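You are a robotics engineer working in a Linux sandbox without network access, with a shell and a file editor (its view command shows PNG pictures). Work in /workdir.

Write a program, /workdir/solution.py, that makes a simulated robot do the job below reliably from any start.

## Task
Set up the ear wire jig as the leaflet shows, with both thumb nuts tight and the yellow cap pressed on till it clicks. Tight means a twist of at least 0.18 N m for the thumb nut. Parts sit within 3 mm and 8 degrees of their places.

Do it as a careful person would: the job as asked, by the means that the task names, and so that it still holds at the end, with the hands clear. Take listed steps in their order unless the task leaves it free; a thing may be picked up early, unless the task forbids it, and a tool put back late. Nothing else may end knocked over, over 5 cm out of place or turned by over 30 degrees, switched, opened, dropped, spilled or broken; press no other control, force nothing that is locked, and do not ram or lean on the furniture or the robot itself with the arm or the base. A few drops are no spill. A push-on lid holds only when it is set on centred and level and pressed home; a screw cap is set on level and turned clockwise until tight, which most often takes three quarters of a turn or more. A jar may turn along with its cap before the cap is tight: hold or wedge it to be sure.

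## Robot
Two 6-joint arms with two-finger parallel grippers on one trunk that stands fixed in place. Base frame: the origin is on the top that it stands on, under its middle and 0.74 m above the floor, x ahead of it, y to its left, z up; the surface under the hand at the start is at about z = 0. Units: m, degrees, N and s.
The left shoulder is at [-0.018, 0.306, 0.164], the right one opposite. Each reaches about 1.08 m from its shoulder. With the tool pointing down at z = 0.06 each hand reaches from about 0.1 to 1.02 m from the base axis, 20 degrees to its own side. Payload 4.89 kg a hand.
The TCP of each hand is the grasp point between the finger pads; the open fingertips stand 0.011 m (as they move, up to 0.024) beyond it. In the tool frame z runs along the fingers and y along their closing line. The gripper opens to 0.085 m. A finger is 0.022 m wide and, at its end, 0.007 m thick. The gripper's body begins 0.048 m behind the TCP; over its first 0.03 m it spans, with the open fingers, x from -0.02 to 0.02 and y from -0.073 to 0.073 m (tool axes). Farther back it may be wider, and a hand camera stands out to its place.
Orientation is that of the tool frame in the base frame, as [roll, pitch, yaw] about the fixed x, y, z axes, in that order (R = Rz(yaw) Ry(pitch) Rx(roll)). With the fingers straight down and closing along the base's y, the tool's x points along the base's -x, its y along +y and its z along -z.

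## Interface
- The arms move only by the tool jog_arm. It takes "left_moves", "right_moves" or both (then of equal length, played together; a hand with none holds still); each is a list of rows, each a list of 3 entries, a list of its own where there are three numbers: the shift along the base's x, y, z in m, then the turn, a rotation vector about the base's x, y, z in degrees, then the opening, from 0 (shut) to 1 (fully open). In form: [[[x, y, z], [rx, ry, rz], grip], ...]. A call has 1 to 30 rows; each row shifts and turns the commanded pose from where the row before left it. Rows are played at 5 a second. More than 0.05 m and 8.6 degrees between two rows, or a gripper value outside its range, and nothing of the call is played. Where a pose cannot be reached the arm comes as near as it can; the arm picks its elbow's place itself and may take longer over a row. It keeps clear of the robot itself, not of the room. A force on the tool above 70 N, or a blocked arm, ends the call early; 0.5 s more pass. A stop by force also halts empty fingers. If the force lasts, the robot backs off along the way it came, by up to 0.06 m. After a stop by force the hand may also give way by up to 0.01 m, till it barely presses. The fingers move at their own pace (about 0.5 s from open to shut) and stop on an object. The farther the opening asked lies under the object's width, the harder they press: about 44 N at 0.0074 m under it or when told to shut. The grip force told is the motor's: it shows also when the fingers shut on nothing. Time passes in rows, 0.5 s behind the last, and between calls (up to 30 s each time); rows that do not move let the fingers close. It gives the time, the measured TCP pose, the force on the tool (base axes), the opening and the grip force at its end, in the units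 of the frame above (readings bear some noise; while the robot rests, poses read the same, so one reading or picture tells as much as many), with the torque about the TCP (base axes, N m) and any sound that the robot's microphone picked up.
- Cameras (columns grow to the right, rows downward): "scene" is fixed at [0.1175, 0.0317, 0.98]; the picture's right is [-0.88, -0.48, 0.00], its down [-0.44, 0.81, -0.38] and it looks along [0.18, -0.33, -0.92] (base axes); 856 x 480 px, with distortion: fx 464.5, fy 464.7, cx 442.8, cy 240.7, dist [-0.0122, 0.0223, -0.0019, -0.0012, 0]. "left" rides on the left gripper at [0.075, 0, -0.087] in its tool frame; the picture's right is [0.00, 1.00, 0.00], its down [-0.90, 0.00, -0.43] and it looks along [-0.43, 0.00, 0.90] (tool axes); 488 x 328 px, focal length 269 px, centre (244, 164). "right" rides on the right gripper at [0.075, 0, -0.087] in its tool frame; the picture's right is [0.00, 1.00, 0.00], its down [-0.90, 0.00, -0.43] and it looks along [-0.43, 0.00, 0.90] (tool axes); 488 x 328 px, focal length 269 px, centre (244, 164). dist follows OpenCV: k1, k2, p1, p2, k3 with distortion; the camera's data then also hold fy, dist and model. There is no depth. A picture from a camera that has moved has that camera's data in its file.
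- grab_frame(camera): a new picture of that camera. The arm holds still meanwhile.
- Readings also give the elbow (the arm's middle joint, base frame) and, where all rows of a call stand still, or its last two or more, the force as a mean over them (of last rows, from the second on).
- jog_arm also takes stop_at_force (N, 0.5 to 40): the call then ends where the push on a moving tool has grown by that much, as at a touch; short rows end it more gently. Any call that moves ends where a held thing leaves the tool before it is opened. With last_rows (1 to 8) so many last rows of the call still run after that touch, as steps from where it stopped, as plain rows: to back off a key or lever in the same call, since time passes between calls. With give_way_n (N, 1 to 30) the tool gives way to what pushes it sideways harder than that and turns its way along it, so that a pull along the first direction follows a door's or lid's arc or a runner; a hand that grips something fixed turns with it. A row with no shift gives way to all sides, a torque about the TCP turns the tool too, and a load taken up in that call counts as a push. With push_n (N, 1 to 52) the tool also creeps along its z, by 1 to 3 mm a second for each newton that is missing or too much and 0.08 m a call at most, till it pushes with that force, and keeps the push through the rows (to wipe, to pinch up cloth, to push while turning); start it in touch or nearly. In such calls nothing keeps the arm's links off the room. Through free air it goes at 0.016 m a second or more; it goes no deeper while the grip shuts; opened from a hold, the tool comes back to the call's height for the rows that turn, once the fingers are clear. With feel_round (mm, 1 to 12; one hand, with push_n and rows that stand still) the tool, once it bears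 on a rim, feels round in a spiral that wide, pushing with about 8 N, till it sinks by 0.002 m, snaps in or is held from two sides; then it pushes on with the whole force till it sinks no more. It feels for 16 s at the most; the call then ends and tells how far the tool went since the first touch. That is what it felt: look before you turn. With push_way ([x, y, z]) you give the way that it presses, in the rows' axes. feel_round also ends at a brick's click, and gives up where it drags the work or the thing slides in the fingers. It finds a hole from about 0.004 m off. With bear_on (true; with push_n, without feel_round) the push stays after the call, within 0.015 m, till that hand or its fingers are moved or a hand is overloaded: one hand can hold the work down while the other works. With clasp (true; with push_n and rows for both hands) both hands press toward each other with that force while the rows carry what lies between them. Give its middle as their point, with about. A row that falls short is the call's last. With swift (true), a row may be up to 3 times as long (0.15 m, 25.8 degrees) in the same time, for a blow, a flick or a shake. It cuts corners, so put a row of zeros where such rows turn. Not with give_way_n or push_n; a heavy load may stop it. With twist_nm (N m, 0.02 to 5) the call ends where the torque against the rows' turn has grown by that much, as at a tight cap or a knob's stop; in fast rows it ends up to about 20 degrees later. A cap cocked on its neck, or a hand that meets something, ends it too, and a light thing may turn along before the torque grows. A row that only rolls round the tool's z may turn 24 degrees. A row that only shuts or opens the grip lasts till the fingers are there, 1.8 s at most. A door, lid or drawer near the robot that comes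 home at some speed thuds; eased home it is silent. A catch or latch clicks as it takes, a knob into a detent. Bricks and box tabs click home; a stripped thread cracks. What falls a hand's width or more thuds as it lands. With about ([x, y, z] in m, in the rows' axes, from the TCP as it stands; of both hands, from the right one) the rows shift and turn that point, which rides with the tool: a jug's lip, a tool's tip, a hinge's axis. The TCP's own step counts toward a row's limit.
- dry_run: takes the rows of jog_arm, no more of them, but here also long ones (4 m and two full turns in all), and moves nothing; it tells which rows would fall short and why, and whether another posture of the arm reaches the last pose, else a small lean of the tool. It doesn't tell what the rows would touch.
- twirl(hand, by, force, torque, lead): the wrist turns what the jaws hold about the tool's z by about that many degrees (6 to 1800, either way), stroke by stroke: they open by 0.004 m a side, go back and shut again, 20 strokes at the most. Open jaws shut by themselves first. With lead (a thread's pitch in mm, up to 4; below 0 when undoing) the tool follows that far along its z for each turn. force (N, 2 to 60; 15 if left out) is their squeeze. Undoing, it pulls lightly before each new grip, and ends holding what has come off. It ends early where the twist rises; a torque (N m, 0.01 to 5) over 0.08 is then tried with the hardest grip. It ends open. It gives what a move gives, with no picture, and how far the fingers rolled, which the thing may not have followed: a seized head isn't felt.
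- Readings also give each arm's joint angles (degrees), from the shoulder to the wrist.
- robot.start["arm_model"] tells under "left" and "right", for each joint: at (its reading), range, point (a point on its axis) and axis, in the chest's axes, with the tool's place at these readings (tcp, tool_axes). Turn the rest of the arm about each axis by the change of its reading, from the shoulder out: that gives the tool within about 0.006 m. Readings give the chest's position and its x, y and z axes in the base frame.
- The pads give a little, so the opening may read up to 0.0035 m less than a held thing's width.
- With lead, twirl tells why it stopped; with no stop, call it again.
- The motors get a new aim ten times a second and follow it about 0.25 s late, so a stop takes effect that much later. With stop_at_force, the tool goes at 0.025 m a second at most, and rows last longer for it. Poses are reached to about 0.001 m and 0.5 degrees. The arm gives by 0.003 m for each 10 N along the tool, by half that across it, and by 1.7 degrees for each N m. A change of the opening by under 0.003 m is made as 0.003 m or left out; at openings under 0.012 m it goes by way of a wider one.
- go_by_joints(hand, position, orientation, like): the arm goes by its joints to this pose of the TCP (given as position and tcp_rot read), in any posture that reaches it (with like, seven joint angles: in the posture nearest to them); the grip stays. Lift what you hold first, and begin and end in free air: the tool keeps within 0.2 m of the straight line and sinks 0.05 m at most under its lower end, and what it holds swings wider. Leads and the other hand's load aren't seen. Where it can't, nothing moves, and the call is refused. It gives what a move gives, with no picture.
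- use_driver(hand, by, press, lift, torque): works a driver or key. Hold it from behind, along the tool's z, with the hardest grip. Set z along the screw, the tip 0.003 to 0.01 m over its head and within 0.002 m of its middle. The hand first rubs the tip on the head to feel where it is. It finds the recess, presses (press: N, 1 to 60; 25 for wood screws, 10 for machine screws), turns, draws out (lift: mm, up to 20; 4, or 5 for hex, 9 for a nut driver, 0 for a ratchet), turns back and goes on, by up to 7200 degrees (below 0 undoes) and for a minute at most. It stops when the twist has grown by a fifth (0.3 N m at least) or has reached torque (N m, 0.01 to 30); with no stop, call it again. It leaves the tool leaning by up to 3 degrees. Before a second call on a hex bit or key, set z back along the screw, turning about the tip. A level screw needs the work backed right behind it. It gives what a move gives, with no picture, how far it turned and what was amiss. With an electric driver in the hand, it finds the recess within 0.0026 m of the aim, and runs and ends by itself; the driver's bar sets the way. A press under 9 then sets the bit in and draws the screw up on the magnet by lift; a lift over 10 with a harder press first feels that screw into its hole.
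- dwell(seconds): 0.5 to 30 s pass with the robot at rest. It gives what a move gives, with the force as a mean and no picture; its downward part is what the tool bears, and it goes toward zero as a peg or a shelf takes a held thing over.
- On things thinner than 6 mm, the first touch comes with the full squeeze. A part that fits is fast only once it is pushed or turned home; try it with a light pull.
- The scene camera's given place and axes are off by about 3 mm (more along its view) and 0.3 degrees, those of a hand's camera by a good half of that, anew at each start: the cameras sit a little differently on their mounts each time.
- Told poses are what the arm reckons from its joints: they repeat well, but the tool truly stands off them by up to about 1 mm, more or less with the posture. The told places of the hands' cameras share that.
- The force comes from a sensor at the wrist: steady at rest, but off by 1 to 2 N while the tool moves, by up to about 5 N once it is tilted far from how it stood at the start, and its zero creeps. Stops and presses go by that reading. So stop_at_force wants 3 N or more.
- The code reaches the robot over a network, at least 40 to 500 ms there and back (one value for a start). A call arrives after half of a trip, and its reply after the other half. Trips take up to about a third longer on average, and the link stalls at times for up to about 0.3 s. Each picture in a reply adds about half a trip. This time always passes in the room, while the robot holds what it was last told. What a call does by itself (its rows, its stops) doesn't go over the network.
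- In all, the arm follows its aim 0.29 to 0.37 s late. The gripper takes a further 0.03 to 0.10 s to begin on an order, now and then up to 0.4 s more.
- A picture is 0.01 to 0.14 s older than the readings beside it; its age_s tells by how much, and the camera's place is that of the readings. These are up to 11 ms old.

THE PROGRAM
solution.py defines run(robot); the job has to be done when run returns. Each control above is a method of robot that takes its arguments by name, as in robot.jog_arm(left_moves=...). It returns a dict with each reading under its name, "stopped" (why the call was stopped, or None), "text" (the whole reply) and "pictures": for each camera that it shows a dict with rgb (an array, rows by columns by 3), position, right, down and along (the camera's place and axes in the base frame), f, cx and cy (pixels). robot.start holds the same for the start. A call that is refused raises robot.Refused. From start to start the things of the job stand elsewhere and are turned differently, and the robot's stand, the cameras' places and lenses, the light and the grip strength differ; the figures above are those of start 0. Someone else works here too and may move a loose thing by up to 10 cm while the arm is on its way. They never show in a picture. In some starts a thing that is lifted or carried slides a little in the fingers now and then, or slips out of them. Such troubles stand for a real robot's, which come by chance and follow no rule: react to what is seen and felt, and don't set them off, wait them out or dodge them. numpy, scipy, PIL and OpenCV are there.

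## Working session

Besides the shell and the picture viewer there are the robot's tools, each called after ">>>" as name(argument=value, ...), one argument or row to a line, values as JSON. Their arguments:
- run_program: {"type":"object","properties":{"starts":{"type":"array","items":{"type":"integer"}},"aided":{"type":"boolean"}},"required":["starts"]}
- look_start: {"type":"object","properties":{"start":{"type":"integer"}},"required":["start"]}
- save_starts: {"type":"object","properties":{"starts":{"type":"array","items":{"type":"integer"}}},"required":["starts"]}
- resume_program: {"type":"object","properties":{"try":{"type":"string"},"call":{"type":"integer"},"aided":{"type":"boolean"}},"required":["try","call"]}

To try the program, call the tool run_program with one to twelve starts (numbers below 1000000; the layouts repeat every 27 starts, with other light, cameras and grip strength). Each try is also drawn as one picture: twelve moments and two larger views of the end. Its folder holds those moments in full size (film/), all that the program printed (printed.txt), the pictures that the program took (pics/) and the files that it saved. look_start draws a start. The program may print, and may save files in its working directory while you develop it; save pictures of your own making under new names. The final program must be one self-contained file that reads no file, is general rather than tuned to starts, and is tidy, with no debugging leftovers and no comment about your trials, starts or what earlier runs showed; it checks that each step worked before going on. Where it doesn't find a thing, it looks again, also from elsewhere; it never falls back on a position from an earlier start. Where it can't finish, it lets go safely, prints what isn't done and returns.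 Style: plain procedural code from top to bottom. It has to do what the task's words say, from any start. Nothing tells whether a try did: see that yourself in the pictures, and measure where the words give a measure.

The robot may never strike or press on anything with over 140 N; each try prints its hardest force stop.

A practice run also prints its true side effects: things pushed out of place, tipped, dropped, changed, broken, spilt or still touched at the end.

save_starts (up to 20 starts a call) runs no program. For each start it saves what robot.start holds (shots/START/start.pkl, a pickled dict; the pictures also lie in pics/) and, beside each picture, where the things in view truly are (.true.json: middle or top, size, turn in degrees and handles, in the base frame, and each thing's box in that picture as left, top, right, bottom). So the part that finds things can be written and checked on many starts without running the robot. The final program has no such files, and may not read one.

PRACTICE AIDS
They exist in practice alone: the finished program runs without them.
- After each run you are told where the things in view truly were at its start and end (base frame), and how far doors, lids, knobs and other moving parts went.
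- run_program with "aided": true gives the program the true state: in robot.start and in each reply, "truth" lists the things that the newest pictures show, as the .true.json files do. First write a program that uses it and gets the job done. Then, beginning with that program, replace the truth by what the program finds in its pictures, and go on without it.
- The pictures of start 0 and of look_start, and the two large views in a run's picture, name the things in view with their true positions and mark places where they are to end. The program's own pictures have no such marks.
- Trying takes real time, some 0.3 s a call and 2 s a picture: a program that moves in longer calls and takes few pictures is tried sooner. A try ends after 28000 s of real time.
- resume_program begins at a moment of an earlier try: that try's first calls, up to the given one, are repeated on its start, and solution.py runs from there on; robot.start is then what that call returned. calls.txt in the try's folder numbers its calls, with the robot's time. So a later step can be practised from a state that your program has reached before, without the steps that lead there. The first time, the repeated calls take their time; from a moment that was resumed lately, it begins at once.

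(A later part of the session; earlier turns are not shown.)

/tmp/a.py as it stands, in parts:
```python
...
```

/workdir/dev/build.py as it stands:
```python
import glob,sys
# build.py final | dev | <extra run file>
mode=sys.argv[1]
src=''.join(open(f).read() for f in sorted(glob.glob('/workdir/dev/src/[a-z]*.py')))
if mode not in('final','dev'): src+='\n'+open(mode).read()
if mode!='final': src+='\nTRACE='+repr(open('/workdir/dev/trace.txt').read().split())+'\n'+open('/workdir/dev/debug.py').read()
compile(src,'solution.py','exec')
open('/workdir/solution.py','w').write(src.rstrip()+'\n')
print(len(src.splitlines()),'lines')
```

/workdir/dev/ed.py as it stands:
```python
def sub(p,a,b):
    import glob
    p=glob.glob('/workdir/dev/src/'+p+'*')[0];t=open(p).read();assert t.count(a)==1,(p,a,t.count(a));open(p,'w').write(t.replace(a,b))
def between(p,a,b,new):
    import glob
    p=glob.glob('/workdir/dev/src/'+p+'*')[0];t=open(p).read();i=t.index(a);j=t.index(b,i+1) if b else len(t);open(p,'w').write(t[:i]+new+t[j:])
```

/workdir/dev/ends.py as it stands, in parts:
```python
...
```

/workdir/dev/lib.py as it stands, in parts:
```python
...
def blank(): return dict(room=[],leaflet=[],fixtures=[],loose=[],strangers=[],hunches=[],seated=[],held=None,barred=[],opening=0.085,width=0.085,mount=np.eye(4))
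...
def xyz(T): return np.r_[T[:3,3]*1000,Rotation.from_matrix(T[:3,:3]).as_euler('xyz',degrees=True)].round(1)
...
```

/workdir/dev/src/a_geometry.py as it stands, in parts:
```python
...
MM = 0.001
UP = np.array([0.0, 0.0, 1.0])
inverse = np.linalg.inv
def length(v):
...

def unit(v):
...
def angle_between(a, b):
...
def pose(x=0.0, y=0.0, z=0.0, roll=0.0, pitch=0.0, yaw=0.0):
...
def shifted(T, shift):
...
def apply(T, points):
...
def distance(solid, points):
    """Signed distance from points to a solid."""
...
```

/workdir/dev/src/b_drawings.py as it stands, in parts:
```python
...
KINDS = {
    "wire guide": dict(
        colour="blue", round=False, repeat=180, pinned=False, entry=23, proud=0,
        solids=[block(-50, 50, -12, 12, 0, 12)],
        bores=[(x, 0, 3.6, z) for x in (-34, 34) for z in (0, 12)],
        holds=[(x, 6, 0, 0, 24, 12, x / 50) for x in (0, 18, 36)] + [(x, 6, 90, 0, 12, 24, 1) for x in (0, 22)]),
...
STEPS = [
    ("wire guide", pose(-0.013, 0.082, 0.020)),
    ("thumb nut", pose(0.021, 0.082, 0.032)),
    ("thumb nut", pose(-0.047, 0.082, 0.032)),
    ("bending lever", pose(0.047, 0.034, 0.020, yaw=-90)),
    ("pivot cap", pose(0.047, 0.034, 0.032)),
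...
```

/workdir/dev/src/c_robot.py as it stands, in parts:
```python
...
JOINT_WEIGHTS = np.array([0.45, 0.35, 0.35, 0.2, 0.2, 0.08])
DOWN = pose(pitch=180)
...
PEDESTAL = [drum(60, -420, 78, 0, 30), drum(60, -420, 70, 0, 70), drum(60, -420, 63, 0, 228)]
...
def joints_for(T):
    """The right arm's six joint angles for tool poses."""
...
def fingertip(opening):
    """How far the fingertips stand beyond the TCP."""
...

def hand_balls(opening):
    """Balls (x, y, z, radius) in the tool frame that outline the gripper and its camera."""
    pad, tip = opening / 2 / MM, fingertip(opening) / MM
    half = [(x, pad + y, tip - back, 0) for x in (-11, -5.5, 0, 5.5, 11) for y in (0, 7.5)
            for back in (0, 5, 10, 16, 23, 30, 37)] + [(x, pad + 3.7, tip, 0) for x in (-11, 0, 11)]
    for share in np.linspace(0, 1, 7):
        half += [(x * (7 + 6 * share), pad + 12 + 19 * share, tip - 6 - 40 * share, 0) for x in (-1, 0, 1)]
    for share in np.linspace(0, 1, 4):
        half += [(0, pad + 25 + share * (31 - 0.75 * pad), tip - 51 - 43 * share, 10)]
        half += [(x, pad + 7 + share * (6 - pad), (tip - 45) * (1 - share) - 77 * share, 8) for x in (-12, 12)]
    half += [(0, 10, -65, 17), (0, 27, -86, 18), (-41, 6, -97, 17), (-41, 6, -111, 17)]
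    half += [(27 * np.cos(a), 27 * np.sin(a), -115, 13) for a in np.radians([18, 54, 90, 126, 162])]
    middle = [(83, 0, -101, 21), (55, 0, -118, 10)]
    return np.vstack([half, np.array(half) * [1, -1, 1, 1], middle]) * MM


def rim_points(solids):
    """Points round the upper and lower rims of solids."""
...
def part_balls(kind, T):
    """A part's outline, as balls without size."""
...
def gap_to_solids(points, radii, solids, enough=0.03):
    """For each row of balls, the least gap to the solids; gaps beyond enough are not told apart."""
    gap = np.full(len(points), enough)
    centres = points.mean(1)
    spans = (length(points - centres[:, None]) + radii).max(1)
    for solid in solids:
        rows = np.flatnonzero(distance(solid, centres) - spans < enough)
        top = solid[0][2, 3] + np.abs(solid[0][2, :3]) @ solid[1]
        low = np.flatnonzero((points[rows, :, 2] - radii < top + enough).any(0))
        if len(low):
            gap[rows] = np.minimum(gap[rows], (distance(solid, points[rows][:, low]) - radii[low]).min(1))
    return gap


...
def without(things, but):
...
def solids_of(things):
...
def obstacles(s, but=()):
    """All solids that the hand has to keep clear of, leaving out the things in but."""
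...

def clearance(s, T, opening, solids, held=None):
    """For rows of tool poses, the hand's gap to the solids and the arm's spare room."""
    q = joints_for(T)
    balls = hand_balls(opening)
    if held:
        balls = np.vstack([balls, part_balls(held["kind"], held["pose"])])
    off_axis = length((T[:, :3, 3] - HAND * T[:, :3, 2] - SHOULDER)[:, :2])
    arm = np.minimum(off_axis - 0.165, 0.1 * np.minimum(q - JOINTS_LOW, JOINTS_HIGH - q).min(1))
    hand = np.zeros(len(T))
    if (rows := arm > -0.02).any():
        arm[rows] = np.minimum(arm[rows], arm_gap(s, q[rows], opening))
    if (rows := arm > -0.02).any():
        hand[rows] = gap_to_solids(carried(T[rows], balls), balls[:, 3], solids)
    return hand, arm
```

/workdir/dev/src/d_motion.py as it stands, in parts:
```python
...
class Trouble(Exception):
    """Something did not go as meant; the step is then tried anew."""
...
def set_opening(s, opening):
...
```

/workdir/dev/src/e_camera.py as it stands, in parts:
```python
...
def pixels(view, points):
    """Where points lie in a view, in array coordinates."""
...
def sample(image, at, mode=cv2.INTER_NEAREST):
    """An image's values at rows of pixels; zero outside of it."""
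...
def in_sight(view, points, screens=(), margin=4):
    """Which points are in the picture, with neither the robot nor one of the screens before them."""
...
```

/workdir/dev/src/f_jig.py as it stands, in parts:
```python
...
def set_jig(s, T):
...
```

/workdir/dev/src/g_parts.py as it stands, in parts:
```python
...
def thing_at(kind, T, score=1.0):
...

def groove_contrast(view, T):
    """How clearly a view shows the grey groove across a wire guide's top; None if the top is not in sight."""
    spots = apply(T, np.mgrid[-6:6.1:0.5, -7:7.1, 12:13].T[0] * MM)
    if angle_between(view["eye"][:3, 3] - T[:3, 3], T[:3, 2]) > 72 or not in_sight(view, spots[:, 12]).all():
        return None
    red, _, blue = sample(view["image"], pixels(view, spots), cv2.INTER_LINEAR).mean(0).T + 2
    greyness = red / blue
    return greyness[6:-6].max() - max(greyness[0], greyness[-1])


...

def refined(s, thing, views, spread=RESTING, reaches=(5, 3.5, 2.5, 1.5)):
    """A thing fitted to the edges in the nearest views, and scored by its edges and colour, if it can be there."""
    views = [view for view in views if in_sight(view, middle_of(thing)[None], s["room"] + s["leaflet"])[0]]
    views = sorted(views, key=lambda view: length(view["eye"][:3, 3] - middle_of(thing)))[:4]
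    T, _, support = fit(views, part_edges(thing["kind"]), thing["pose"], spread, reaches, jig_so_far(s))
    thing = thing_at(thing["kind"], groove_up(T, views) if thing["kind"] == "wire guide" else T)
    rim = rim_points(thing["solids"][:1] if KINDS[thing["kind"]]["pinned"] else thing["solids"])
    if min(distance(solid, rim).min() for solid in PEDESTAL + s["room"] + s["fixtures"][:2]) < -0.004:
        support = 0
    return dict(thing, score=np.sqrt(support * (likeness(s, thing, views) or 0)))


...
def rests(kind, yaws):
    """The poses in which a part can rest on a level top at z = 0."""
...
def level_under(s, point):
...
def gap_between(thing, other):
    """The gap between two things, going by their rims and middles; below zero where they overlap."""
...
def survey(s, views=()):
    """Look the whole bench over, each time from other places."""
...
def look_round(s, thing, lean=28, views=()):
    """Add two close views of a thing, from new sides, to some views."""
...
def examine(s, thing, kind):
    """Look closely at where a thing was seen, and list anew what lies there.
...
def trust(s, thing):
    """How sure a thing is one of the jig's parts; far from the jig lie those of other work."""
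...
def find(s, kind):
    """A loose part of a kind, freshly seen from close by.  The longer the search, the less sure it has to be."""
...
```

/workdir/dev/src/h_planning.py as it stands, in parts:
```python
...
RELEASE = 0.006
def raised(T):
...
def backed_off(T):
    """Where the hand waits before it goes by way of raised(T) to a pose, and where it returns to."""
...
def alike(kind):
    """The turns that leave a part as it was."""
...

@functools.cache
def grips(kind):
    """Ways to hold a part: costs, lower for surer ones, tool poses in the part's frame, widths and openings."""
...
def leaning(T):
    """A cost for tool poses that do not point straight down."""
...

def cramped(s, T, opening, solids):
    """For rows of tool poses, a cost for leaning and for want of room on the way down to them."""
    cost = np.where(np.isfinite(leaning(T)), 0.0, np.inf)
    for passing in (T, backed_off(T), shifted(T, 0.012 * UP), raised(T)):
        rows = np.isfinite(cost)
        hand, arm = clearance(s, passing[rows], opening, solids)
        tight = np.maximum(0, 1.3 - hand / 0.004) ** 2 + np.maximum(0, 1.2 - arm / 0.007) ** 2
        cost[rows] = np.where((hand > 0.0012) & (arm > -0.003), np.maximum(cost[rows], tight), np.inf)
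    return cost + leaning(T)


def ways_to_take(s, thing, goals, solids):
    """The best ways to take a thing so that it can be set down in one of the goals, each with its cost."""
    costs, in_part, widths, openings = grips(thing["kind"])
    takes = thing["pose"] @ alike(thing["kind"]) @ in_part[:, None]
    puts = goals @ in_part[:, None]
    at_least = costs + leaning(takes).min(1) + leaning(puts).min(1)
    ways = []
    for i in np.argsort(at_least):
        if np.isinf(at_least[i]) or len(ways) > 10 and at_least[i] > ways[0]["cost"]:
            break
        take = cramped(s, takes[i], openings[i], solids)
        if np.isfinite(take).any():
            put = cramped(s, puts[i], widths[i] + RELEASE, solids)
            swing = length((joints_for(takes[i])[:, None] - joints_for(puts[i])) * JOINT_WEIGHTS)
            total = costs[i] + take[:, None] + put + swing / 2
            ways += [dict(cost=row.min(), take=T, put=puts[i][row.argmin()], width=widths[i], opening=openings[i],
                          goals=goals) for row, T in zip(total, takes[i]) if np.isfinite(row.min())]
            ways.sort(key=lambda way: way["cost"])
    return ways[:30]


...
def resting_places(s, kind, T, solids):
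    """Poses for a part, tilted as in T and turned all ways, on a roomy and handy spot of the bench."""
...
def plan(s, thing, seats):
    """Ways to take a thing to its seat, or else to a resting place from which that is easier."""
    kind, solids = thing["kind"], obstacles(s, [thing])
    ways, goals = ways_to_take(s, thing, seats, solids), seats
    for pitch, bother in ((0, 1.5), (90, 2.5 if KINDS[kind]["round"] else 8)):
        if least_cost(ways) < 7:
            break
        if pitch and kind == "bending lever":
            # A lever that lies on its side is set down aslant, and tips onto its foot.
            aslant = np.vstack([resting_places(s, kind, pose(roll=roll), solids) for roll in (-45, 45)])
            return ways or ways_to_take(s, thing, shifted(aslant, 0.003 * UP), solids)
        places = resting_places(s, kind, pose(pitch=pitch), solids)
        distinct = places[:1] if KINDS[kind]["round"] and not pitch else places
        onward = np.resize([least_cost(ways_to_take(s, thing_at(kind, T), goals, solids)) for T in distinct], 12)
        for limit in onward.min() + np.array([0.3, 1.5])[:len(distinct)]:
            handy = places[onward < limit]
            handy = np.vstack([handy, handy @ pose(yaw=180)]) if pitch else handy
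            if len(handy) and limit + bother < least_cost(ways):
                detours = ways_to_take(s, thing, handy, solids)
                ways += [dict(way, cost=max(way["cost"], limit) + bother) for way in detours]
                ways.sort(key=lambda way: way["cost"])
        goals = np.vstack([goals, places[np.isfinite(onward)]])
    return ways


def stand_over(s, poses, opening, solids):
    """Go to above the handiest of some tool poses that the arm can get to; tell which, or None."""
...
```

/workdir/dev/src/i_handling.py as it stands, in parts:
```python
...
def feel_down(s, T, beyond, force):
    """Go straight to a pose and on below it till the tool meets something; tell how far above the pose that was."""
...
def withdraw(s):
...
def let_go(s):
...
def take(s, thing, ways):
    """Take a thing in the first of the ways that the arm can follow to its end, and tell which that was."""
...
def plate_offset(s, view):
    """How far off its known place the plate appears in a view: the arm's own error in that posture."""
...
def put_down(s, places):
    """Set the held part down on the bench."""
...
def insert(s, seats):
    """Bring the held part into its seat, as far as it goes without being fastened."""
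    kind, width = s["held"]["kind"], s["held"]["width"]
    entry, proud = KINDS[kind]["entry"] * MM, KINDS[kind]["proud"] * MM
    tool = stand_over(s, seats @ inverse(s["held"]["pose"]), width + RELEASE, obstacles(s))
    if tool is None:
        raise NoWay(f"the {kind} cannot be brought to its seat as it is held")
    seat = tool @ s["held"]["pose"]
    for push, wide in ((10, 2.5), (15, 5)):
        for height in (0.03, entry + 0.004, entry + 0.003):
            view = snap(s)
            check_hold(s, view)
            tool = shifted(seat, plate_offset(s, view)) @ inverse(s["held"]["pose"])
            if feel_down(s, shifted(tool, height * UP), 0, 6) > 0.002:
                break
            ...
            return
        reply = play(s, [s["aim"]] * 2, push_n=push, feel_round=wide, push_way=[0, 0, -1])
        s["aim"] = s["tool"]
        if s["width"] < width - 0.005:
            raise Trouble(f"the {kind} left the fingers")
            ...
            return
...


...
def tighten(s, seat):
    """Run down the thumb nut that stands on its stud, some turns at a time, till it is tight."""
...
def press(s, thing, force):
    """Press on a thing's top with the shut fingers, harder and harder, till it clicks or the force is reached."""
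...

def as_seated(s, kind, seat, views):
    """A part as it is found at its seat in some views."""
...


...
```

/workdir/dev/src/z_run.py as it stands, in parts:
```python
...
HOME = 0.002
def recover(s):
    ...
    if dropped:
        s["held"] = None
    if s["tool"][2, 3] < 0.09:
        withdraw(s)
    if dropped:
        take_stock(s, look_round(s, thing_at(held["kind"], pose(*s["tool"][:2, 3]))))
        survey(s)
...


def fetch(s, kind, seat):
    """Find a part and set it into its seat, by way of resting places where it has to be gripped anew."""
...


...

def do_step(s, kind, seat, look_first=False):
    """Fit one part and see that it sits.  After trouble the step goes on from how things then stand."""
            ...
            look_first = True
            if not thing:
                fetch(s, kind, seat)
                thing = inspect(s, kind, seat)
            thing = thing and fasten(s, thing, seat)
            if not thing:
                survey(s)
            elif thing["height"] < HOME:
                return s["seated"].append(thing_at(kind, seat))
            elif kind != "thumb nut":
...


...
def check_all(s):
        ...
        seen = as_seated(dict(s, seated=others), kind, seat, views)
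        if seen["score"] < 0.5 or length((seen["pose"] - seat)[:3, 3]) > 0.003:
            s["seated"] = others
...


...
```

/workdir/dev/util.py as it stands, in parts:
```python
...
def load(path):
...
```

```bash
cd /workdir && cat > /tmp/e.py <<'E'
exec(open('/workdir/dev/ed.py').read())
between('g_','def groove_contrast(','def refined(','''def groove_vote(view, T):
    """Above zero if a view shows the grey groove across a wire guide's top, below zero if the top is plain."""
    spots = apply(T, np.mgrid[-6:6.1:0.5, -7:7.1, 12:13].T[0] * MM)
    if angle_between(view["eye"][:3, 3] - T[:3, 3], T[:3, 2]) > 72 or not in_sight(view, spots[:, 12]).all():
        return 0
    red, _, blue = sample(view["image"], pixels(view, spots), cv2.INTER_LINEAR).mean(0).T + 2
    contrast = (red / blue)[6:-6].max() - (red / blue)[[0, -1]].max()
    return min(contrast - 0.08, 0.2) * (contrast > -0.04)


def groove_up(T, views):
    """A wire guide's pose, turned over if the views show that its groove is on the other face."""
    return max(T, T @ pose(z=0.012, roll=180), key=lambda each: sum(groove_vote(view, each) for view in views))


''')
sub('h_','''    return ways[:30]
''','''    varied, counts = [], Counter()
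    for way in ways:
        attitude = tuple(np.round(way["take"][:3, :3], 2).flat)
        counts[attitude] += 1
        varied += [way] * (counts[attitude] < 3)
    return varied[:50]
''')
sub('d_','''        s["aim"] = s["tool"]
        raise Trouble(stopped or "the arm fell short")''','''        s["barred"] += [] if stopped else [joints_for(s["aim"])]
        s["aim"] = s["tool"]
        raise Trouble(stopped or "the arm fell short")''')
between('i_','def as_seated(',None,'''def straighten(s, seat):
    """Turn the lever into line, by shutting the fingers on its handle where that should be."""
    poses = np.array([seat @ pose(0.135, 0, 0.006, pitch=tilt, yaw=yaw) @ pose(z=fingertip(0.03)) @ DOWN
                      for tilt in range(-30, 31, 15) for yaw in (0, 180)])
    s["opening"] = 0.034
    tool = stand_over(s, poses, s["opening"], obstacles(s))
    if tool is None or feel_down(s, tool, 0, 5) > 0.003:
        raise Trouble("the fingers do not get round the lever's handle")
    set_opening(s, 0.013)
    set_opening(s, 0.026)
    withdraw(s)


def as_seated(s, kind, seat, views):
    """A part as it is found at its seat in some views, with how far its middle is above and beside its place."""
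    views = [dict(view, eye=shifted(view["eye"], -plate_offset(s, view))) for view in views]
    guesses = [thing_at(kind, shifted(seat, up * UP)) for up in np.arange(0, 0.016, 0.003)]
    spread = [0.0005, 0.0005, 0.003, 0.03, 0.03, 0.03]
    thing = max((refined(s, guess, views, spread) for guess in guesses), key=score_of)
    x, y, z = (rim_points(thing["solids"]) - rim_points(guesses[0]["solids"])).mean(0)
    return dict(thing, height=z, aside=np.hypot(x, y))


def inspect(s, kind, seat):
    """Look closely at a seat.  Returns the part that is in it, or None."""
    views = []
    for least in (0.62, 0.55):
        views = look_round(s, thing_at(kind, seat), 40, views)
        thing = as_seated(s, kind, seat, views)
        in_line = length((thing["pose"] - seat)[:2, 3]) < 0.0025 and angle_between(thing["pose"][:3, 2], UP) < 7
        if thing["score"] > least and in_line:
            s["loose"] = [other for other in s["loose"] if gap_between(thing, other) > -0.0035]
            return thing
    return None


''')
sub('z_','''    if s["tool"][2, 3] < 0.09:
        withdraw(s)
''','''    if s["tool"][2, 3] < 0.09:
        with contextlib.suppress(Trouble):
            withdraw(s)
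''')
between('z_','def fetch(','def do_step(','''def clear_away(s, thing):
    """Move a loose part that is in the way to a roomy spot; forget it if a close look does not bear it out."""
    examine(s, thing, thing["kind"])
    there = [other for other in s["loose"] if gap_between(thing, other) < -0.0035]
    thing = max(there, key=score_of, default=None)
    if thing and trust(s, thing) > 0.66:
        kind, solids = thing["kind"], obstacles(s, [thing])
        places = np.vstack([resting_places(s, kind, T, solids) for T in rests(kind, [0])])
        put_down(s, take(s, thing, ways_to_take(s, thing, places, solids))["goals"])
    elif thing and thing["score"] < 0.66:
        s["loose"] = without(s["loose"], there)


def neighbours(s, things, within):
    """The other loose things that are close to some things, the nearest first."""
    others = without(s["loose"], things)
    gaps = [min(gap_between(thing, other) for thing in things) for other in others]
    return [others[i] for i in np.argsort(gaps) if gaps[i] < within]


def fetch(s, kind, seat):
    """Find a part and set it into its seat, by way of resting places where it has to be gripped anew."""
    seats, fitted = seat @ alike(kind), thing_at(kind, seat)
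    for other in neighbours(s, [fitted], 0.004):
        if other["kind"] != kind:
            clear_away(s, other)
    for _ in range(5):
        thing = find(s, kind)
        ways = plan(s, thing, seats)
        if not ways and (in_the_way := neighbours(s, [thing, fitted], 0.04)):
            clear_away(s, in_the_way[0])
            continue
        way = take(s, thing, ways)
        if way["goals"] is seats:
            insert(s, seats)
            let_go(s)
            return withdraw(s)
        put_down(s, way["goals"])
    raise Trouble(f"no fitting grip on the {kind} was found")


def fasten(s, thing, seat):
    """Tighten, press home or line up a part that is in its seat, if it needs that; returns it as it is then seen."""
    kind = thing["kind"]
    if kind == "thumb nut":
        tighten(s, seat)
    elif kind == "pivot cap":
        press(s, thing, 55)
        if not s["clicked"]:
            raise Trouble("the pivot cap did not click")
    elif kind != "bending lever" and thing["height"] > HOME:
        press(s, thing, 25)
    elif kind == "bending lever" and thing["height"] < HOME < thing["aside"]:
        straighten(s, seat)
    else:
        return thing
    return inspect(s, kind, seat)


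''')
sub('z_','''            if not thing:
                survey(s)
            elif thing["height"] < HOME:
                return s["seated"].append(thing_at(kind, seat))
            elif kind != "thumb nut":
                s["loose"].append(thing)
                look_first = False
''','''            if thing and thing["height"] < HOME:
                return s["seated"].append(thing_at(kind, seat))
            if thing and kind != "thumb nut":
                s["loose"].append(thing)
                look_first = False
            survey(s)
''')
sub('z_','''seen["score"] < 0.5 or length((seen["pose"] - seat)[:3, 3]) > 0.003''','''seen["score"] < 0.5 or seen["height"] > 0.003 or seen["aside"] > HOME''')
E
python /tmp/e.py; python dev/build.py dev; cat dev/t_plan.py; cat > dev/t_reach.py <<'E'
# can dropped parts be got at?  random resting poses, half of them against an edge
exec(open('/workdir/dev/lib.py').read())
from multiprocessing import Pool
TR=pickle.load(open('/workdir/dev/truth27.pkl','rb'))
def one(seed):
    rng=np.random.default_rng(seed);lay=int(rng.integers(27));s=dict(blank(),**TR[lay][0]);set_jig(s,s['jig']);s['loose']=[];s['strangers']=[]
    k=int(rng.integers(11));kind,seat=STEPS[k];s['seated']=[thing_at(a,s['jig']@b) for a,b in STEPS[:k]]
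    R=KINDS[kind]['round'];st=rng.choice(3,p=[.3,.15,.55] if R else [.4,.3,.3])
    turn=([pose(),pose(pitch=180*(k!=5)),pose(pitch=90)] if R else [pose(),pose(roll=180 if k==0 else -90),pose(roll=90)])[st]
    hard=s['fixtures']+solids_of(s['seated'])+PEDESTAL+s['leaflet']
    while True:
        T=pose(yaw=rng.uniform(0,360))@turn;b=part_balls(kind,T)[:,:3];T=shifted(T,-np.r_[b[:,:2].mean(0),b[:,2].min()])
        p=apply(s['jig'],[rng.uniform(-.15,.14),rng.uniform(-.22,.18),0]);lv=level_under(s,p)
        T=shifted(T,p*[1,1,0]+lv*UP)
        others=dict(solids=[x for x in hard if x[0][2,3]+x[1][2]>lv+.001])
        gap=lambda T:gap_between(thing_at(kind,T),others)
        if gap(T)>0 and lv<.03: break
    touch=False
    if seed%2:
        d=np.r_[unit(rng.normal(size=2)),0]*.001
        for _ in range(60):
            N=shifted(T,d)
            if abs(level_under(s,part_balls(kind,N)[:,:3].mean(0))-lv)>.001 and gap(N)>0: break
            if gap(N)<0: touch=True;break
            T=N
    t0=time.process_time();thing=thing_at(kind,T);seats=s['jig']@seat@alike(kind);chain=[];first=xyz(inverse(s['jig'])@T)
    for _ in range(4):
        s['loose']=[thing];W=plan(s,thing,seats)
        if not W: chain.append('FAIL');break
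        chain.append(round(float(W[0]['cost']),1))
        if W[0]['goals'] is seats: break
        T=W[0]['put']@inverse(W[0]['take'])@thing['pose']
        if k==3 and T[2,2]<.9: T=pose(*T[:2,3],yaw=np.degrees(np.arctan2(T[1,0],T[0,0])))
        thing=thing_at(kind,T)
    else: chain.append('LOOP')
    return seed,lay,kind,first.round().astype(int).tolist(),touch,chain,round(time.process_time()-t0)
ids=eval(sys.argv[1]);R=Pool(2).map(one,ids,1)
for r in R:
    if isinstance(r[5][-1],str) or len(R)<12: print(*r)
print(Counter(r[5][-1] if isinstance(r[5][-1],str) else len(r[5]) for r in R),'cpu',np.percentile([r[6] for r in R],[50,90,100]))
E
export OMP_NUM_THREADS=1; time timeout 560 python dev/t_reach.py 'range(50)'
```

```text
1764 lines
exec(open('/workdir/dev/lib.py').read())
TR=pickle.load(open('/workdir/dev/truth27.pkl','rb'))
def from_truth(t):
    kind=t['name'];P=part_balls(kind,np.eye(4))[:,:3];c=(P.min(0)+P.max(0))/2
    T=pose(pitch=90 if t['tilt']>45 else 0,yaw=t['yaw']+(90 if kind=='wire guide' else 0))
    T=shifted(T,np.array(t['centre'])-apply(T,c))
    if t['centre'][2]<0.02: T=shifted(T,-part_balls(kind,T)[:,2].min()*UP)
    return thing_at(kind,T)
def best(k,t):
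    d=pickle.load(open(f'/workdir/dev/det/det{k}.pkl','rb'));d=d if isinstance(d,dict) else d[0];u=from_truth(t)
    c=[x for x in d['loose'] if x['kind']==t['name'] and min(distance(o,np.array(t['centre'])) for o in x['solids'])<0.006 and abs(angle_between(x['pose'][:3,2],UP)-t['tilt'])<15]
    if k==15 and 'large' in t['name']: return thing_at(t['name'],pose(.348,-.692,.0167,pitch=90))
    return thing_at(t['name'],c[0]['pose']) if c and (t['tilt']>45 or 'lever' in t['name']) else u
if __name__=='__main__':
  for k in (map(int,sys.argv[1:]) if sys.argv[1:] else range(27)):
    s,T=TR[k];s['barred']=[];set_jig(s,s['jig']);s['loose']=[best(k,t) for t in T if t['name'] in KINDS];out=[];t0=time.time()
    for kind,seat in STEPS:
        seat=s['jig']@seat;c=[t for t in s['loose'] if t['kind']==kind]
        if kind in('wire guide','small former'): s['loose']=without(s['loose'],c[:-1]);c=c[-1:]
        th=c[0];seats=seat@alike(kind)
        for n in range(3):
            so=obstacles(s,[th]);W=plan(s,th,seats);s['loose']=without(s['loose'],[th])
            if not W: out.append(f'NONE {kind}');break
            w=W[0];op=w['width']+RELEASE
            G=inverse(th['pose'])@w['take'];puts=w['goals']@G;cp=cramped(s,puts,op,so);P=puts[cp.argmin()]
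            a=np.ravel(clearance(s,w['take'][None],w['opening'],so))*1000;b=np.ravel(clearance(s,P[None],op,so))*1000
            r=route(s,backed_off(w['take']),backed_off(P),w['width'],dict(kind=kind,pose=inverse(G)))
            l1,l2=angle_between(w['take'][:3,2],-UP),angle_between(P[:3,2],-UP)
            if r is None or min(a[1],b[1])<2 or w['cost']>7 or w['goals'] is not seats: out.append(f"{kind.split()[0 if 'former' in kind else -1][:3]}{'' if w['goals'] is seats else '>rest'} c{w['cost']:.1f} {l1:.0f}/{l2:.0f} h{a[0]:.1f},{b[0]:.1f} a{a[1]:.0f},{b[1]:.0f}"+(' NOROUTE' if r is None else ''))
            if w['goals'] is seats: break
            th=thing_at(kind,P@inverse(G));s['loose'].append(th)
        if 'nut' in kind:
            P=np.array([pose(*apply(seat,[0,0,.005]))@pose(yaw=b)@pose(pitch=l)@pose(yaw=y-b)@pose(z=.0235)@DOWN for l in range(0,9) for b in range(0,360,30) for y in range(0,360,30)])
            h,a=clearance(s,P,0.034,obstacles(s));a=np.where(h>.0012,a,-1).reshape(9,-1).max(1)
            if a[0]<0.004: out.append(f'twirl {(a*1000).round()}')
        s['seated'].append(thing_at(kind,seat))
    print(k,f'{time.time()-t0:.0f}s',' | '.join(out),flush=True)
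multiprocessing/pool.py:48: UserWarning: Gimbal lock detected. Setting third angle to zero since it is not possible to uniquely determine all angles.
  return list(map(*args))
multiprocessing/pool.py:48: UserWarning: Gimbal lock detected. Setting third angle to zero since it is not possible to uniquely determine all angles.
  return list(map(*args))

real	9m20.014s
user	0m0.238s
sys	0m0.043s
```

```bash
cd /workdir
python - <<'E'
p='/workdir/dev/t_reach.py';t=open(p).read()
i=t.index("ids=eval")
t=t[:i]+'''ids=eval(sys.argv[1]);R=[]
for r in Pool(2).imap_unordered(one,ids):
    R.append(r)
    if isinstance(r[5][-1],str) or len(ids)<12 or r[6]>60: print(*r,flush=True)
if R: print(Counter(r[5][-1] if isinstance(r[5][-1],str) else len(r[5]) for r in R),'cpu',np.percentile([r[6] for r in R],[50,90,100]))
'''
open(p,'w').write(t)
E
echo "import warnings; warnings.filterwarnings('ignore',message='Gimbal')" >> dev/lib.py
export OMP_NUM_THREADS=1; time timeout 500 python dev/t_reach.py 'range(11)'
```

```text
0 22 large former [-145, 105, 0, 0, 0, 15] False [4.6] 2
2 22 thumb nut [-123, 20, 0, 0, 0, -67] False [3.5] 0
3 21 wire guide [12, -242, 20, 0, 0, -72] False [5.6] 4
1 12 nylon roller [159, -147, 10, -52, 90, 0] False [9.5, 6.7] 27
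4 19 stop peg [-141, 25, 6, 8, 90, 0] False [9.2, 3.1] 53
6 12 nylon roller [-41, 175, 0, 0, 0, 133] False [2.5] 0
5 18 stop peg [-10, -188, 26, -138, 90, 0] False [7.6, 5.1] 47
7 25 small former [-147, -82, 11, 81, 90, 0] False [8.5, 7.0] 33
9 11 stop peg [76, 66, 0, 0, 0, -143] True [3.3] 2
10 20 stop peg [-107, -15, 0, 0, 0, -62] False [3.9] 4
8 19 bending lever [104, 54, 12, 90, 0, 115] False [11.8, 3.4] 32
Counter({1: 6, 2: 5}) cpu [ 4. 47. 53.]
real	2m4.564s
user	3m25.342s
sys	0m0.474s
```

```bash
cd /workdir && cat > /tmp/e.py <<'E'
exec(open('/workdir/dev/ed.py').read())
sub('c_','def hand_balls(','@functools.cache\ndef hand_balls(')
between('c_','    for solid in solids:\n        rows = np.flatnonzero(distance(solid, centres)','    return gap','''    lowest = points[..., 2] - radii
    for solid in solids:
        top = solid[0][2, 3] + np.abs(solid[0][2, :3]) @ solid[1]
        if lowest.min() < top + enough:
            near = (lowest < top + enough) & (distance(solid, centres) - spans < enough)[:, None]
            rows, balls = np.nonzero(near)
            np.minimum.at(gap, rows, distance(solid, points[near]) - radii[balls])
''')
between('h_','def cramped(','    varied, counts','''def cramped(s, T, opening, solids, most=np.inf):
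    """For tool poses, a cost for leaning and for want of room on the way down to them; inf if it is above most."""
    lean = leaning(T)
    cost = lean.copy()
    for passing in (T, backed_off(T), shifted(T, 0.012 * UP), raised(T)):
        rows = cost < most
        hand, arm = clearance(s, passing[rows], opening, solids)
        tight = np.maximum(0, 1.3 - hand / 0.004) ** 2 + np.maximum(0, 1.2 - arm / 0.007) ** 2
        cost[rows] = np.where((hand > 0.0012) & (arm > -0.003), np.maximum(cost[rows], lean[rows] + tight), np.inf)
    return np.where(cost < most, cost, np.inf)


def ways_to_take(s, thing, goals, solids, spare=2):
    """Ways to take a thing so that it can be set down in one of the goals: the best, and some that cost more."""
    costs, in_part, widths, openings = grips(thing["kind"])
    takes = thing["pose"] @ alike(thing["kind"]) @ in_part[:, None]
    puts = goals @ in_part[:, None]
    untaken = costs + leaning(puts).min(1)
    at_least = untaken + leaning(takes).min(1)
    ways, limit = [], 100
    for batch in np.array_split(np.argsort(at_least), len(costs) // 30):
        for opening in np.unique(openings[batch[at_least[batch] < limit]]):
            some = batch[(openings[batch] == opening) & np.isfinite(at_least[batch])]
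            take = cramped(s, takes[some], opening, solids, (limit - untaken[some])[:, None]) + costs[some, None]
            put = cramped(s, puts[some], widths[some[0]] + RELEASE, solids, limit - take.min(1, keepdims=True))
            swing = (joints_for(takes[some])[:, :, None] - joints_for(puts[some])[:, None]) * JOINT_WEIGHTS
            total = take[:, :, None] + put[:, None] + length(swing) / 2
            limit = min(limit, total.min() + spare)
            ways += [dict(cost=total[i, j].min(), take=takes[some[i], j], put=puts[some[i], total[i, j].argmin()],
                          width=widths[some[i]], opening=opening, goals=goals)
                     for i, j in np.argwhere(total.min(2) <= limit)]
    ways.sort(key=lambda way: way["cost"])
''')
sub('h_','ways_to_take(s, thing_at(kind, T), goals, solids))','ways_to_take(s, thing_at(kind, T), goals, solids, 0))')
E
python /tmp/e.py; export OMP_NUM_THREADS=1; time timeout 500 python dev/t_reach.py 'range(11)'; sed 's/^ids=eval.*/import cProfile,pstats;cProfile.run("one(4)","\/tmp\/p");pstats.Stats("\/tmp\/p").sort_stats("tottime").print_stats(7);sys.exit()/' dev/t_reach.py > /tmp/a.py; python /tmp/a.py | tail -10 | cut -c1-130
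```

```text
0 22 large former [-145, 105, 0, 0, 0, 15] False [4.6] 3
2 22 thumb nut [-123, 20, 0, 0, 0, -67] False [3.5] 1
1 12 nylon roller [159, -147, 10, -52, 90, 0] False [9.5, 6.7] 6
3 21 wire guide [12, -242, 20, 0, 0, -72] False [5.6] 2
5 18 stop peg [-10, -188, 26, -138, 90, 0] False [7.6, 5.1] 12
4 19 stop peg [-141, 25, 6, 8, 90, 0] False [9.2, 3.1] 15
6 12 nylon roller [-41, 175, 0, 0, 0, 133] False [2.5] 2
8 19 bending lever [104, 54, 12, 90, 0, 115] False [11.8, 3.4] 5
7 25 small former [-147, -82, 11, 81, 90, 0] False [8.5, 7.0] 7
9 11 stop peg [76, 66, 0, 0, 0, -143] True [3.3] 4
10 20 stop peg [-107, -15, 0, 0, 0, -62] False [3.9] 4
Counter({1: 6, 2: 5}) cpu [ 4. 12. 15.]
   ncalls  tottime  percall  cumtime  percall filename:lineno(function)
   126801    4.526    0.000    6.883    0.000 /workdir/dev/src/a_geometry.py:81(distance)
     3071    4.003    0.001   15.113    0.005 /workdir/dev/src/c_robot.py:94(gap_to_solids)
    63656    2.140    0.000    2.140    0.000 {method 'nonzero' of 'numpy.ndarray' objects}
   370820    1.473    0.000    1.473    0.000 {method 'reduce' of 'numpy.ufunc' objects}
    63331    0.823    0.000    0.823    0.000 {method 'at' of 'numpy.ufunc' objects}
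      768    0.487    0.001    6.006    0.008 /workdir/dev/src/c_robot.py:114(arm_gap)


real	0m34.585s
user	1m1.616s
sys	0m0.957s
```

```bash
cd /workdir && cat > /tmp/e.py <<'E'
exec(open('/workdir/dev/ed.py').read())
between('c_','        if lowest.min() < top + enough:','    return gap','''        if lowest.min() < top + enough and (rows := distance(solid, centres) - spans < enough).any():
            low = np.flatnonzero((lowest[rows] < top + enough).any(0))
            gaps = distance(solid, points[np.ix_(rows, low)]) - radii[low]
            gap[rows] = np.minimum(gap[rows], gaps.min(1, initial=enough))
''')
sub('c_','''def clearance(s, T, opening, solids, held=None):''','''def clearance(s, T, opening, solids, held=None, enough=0.03):''')
sub('c_','balls[:, 3], solids)\n    return hand, arm','balls[:, 3], solids, enough)\n    return hand, arm')
sub('h_','clearance(s, passing[rows], opening, solids)','clearance(s, passing[rows], opening, solids, enough=0.006)')
E
python /tmp/e.py; export OMP_NUM_THREADS=1; time timeout 570 python dev/t_reach.py 'range(11,130)'
```

```text
11 3 thumb nut [-178, -113, 13, 143, 90, 0] False ['FAIL'] 2
13 24 stop peg [-77, -164, 6, 68, 90, 0] True ['FAIL'] 10
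14 4 stop peg [99, 36, 33, 180, 0, 73] False ['FAIL'] 14
15 25 large former [-160, 28, 17, -124, 90, 0] True ['FAIL'] 6
19 15 pivot cap [-145, -97, 11, -99, 90, 0] True ['FAIL'] 4
21 8 stop peg [-163, 5, 6, 105, 90, 0] False ['FAIL'] 9
30 2 thumb nut [112, -64, 15, 180, 0, 52] False ['FAIL'] 3
33 23 pivot cap [-89, -36, 11, -18, 90, 0] False ['FAIL'] 5
39 26 nylon roller [-29, 52, 30, -49, 90, 0] True ['FAIL'] 5
42 2 stop peg [-19, -72, 53, -180, 0, -134] False ['FAIL'] 11
47 2 stop peg [-150, 123, 6, -168, 90, 0] False ['FAIL'] 8
65 4 wire guide [-90, 154, 12, 180, 0, 135] True ['FAIL'] 14
96 22 stop peg [-117, 178, 6, 113, 90, 0] False ['FAIL'] 10
101 8 stop peg [32, -54, 53, 180, 0, 102] True ['FAIL'] 11
104 18 stop peg [-117, -85, 6, -78, 90, 0] False ['FAIL'] 11
124 23 stop peg [-112, 21, 6, 22, 90, 0] False ['FAIL'] 11
Counter({1: 55, 2: 34, 'FAIL': 16, 3: 14}) cpu [ 4.  17.2 25. ]
real	6m39.556s
user	12m58.200s
sys	0m2.171s
```

```bash
cd /workdir && wc -l dev/src/* && ls
```

```text
  108 dev/src/a_geometry.py
   78 dev/src/b_drawings.py
  168 dev/src/c_robot.py
  149 dev/src/d_motion.py
  209 dev/src/e_camera.py
  105 dev/src/f_jig.py
  378 dev/src/g_parts.py
  148 dev/src/h_planning.py
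  201 dev/src/i_handling.py
  163 dev/src/z_run.py
 1707 total
dev
pics
runs
shots
solution.py
start0
```

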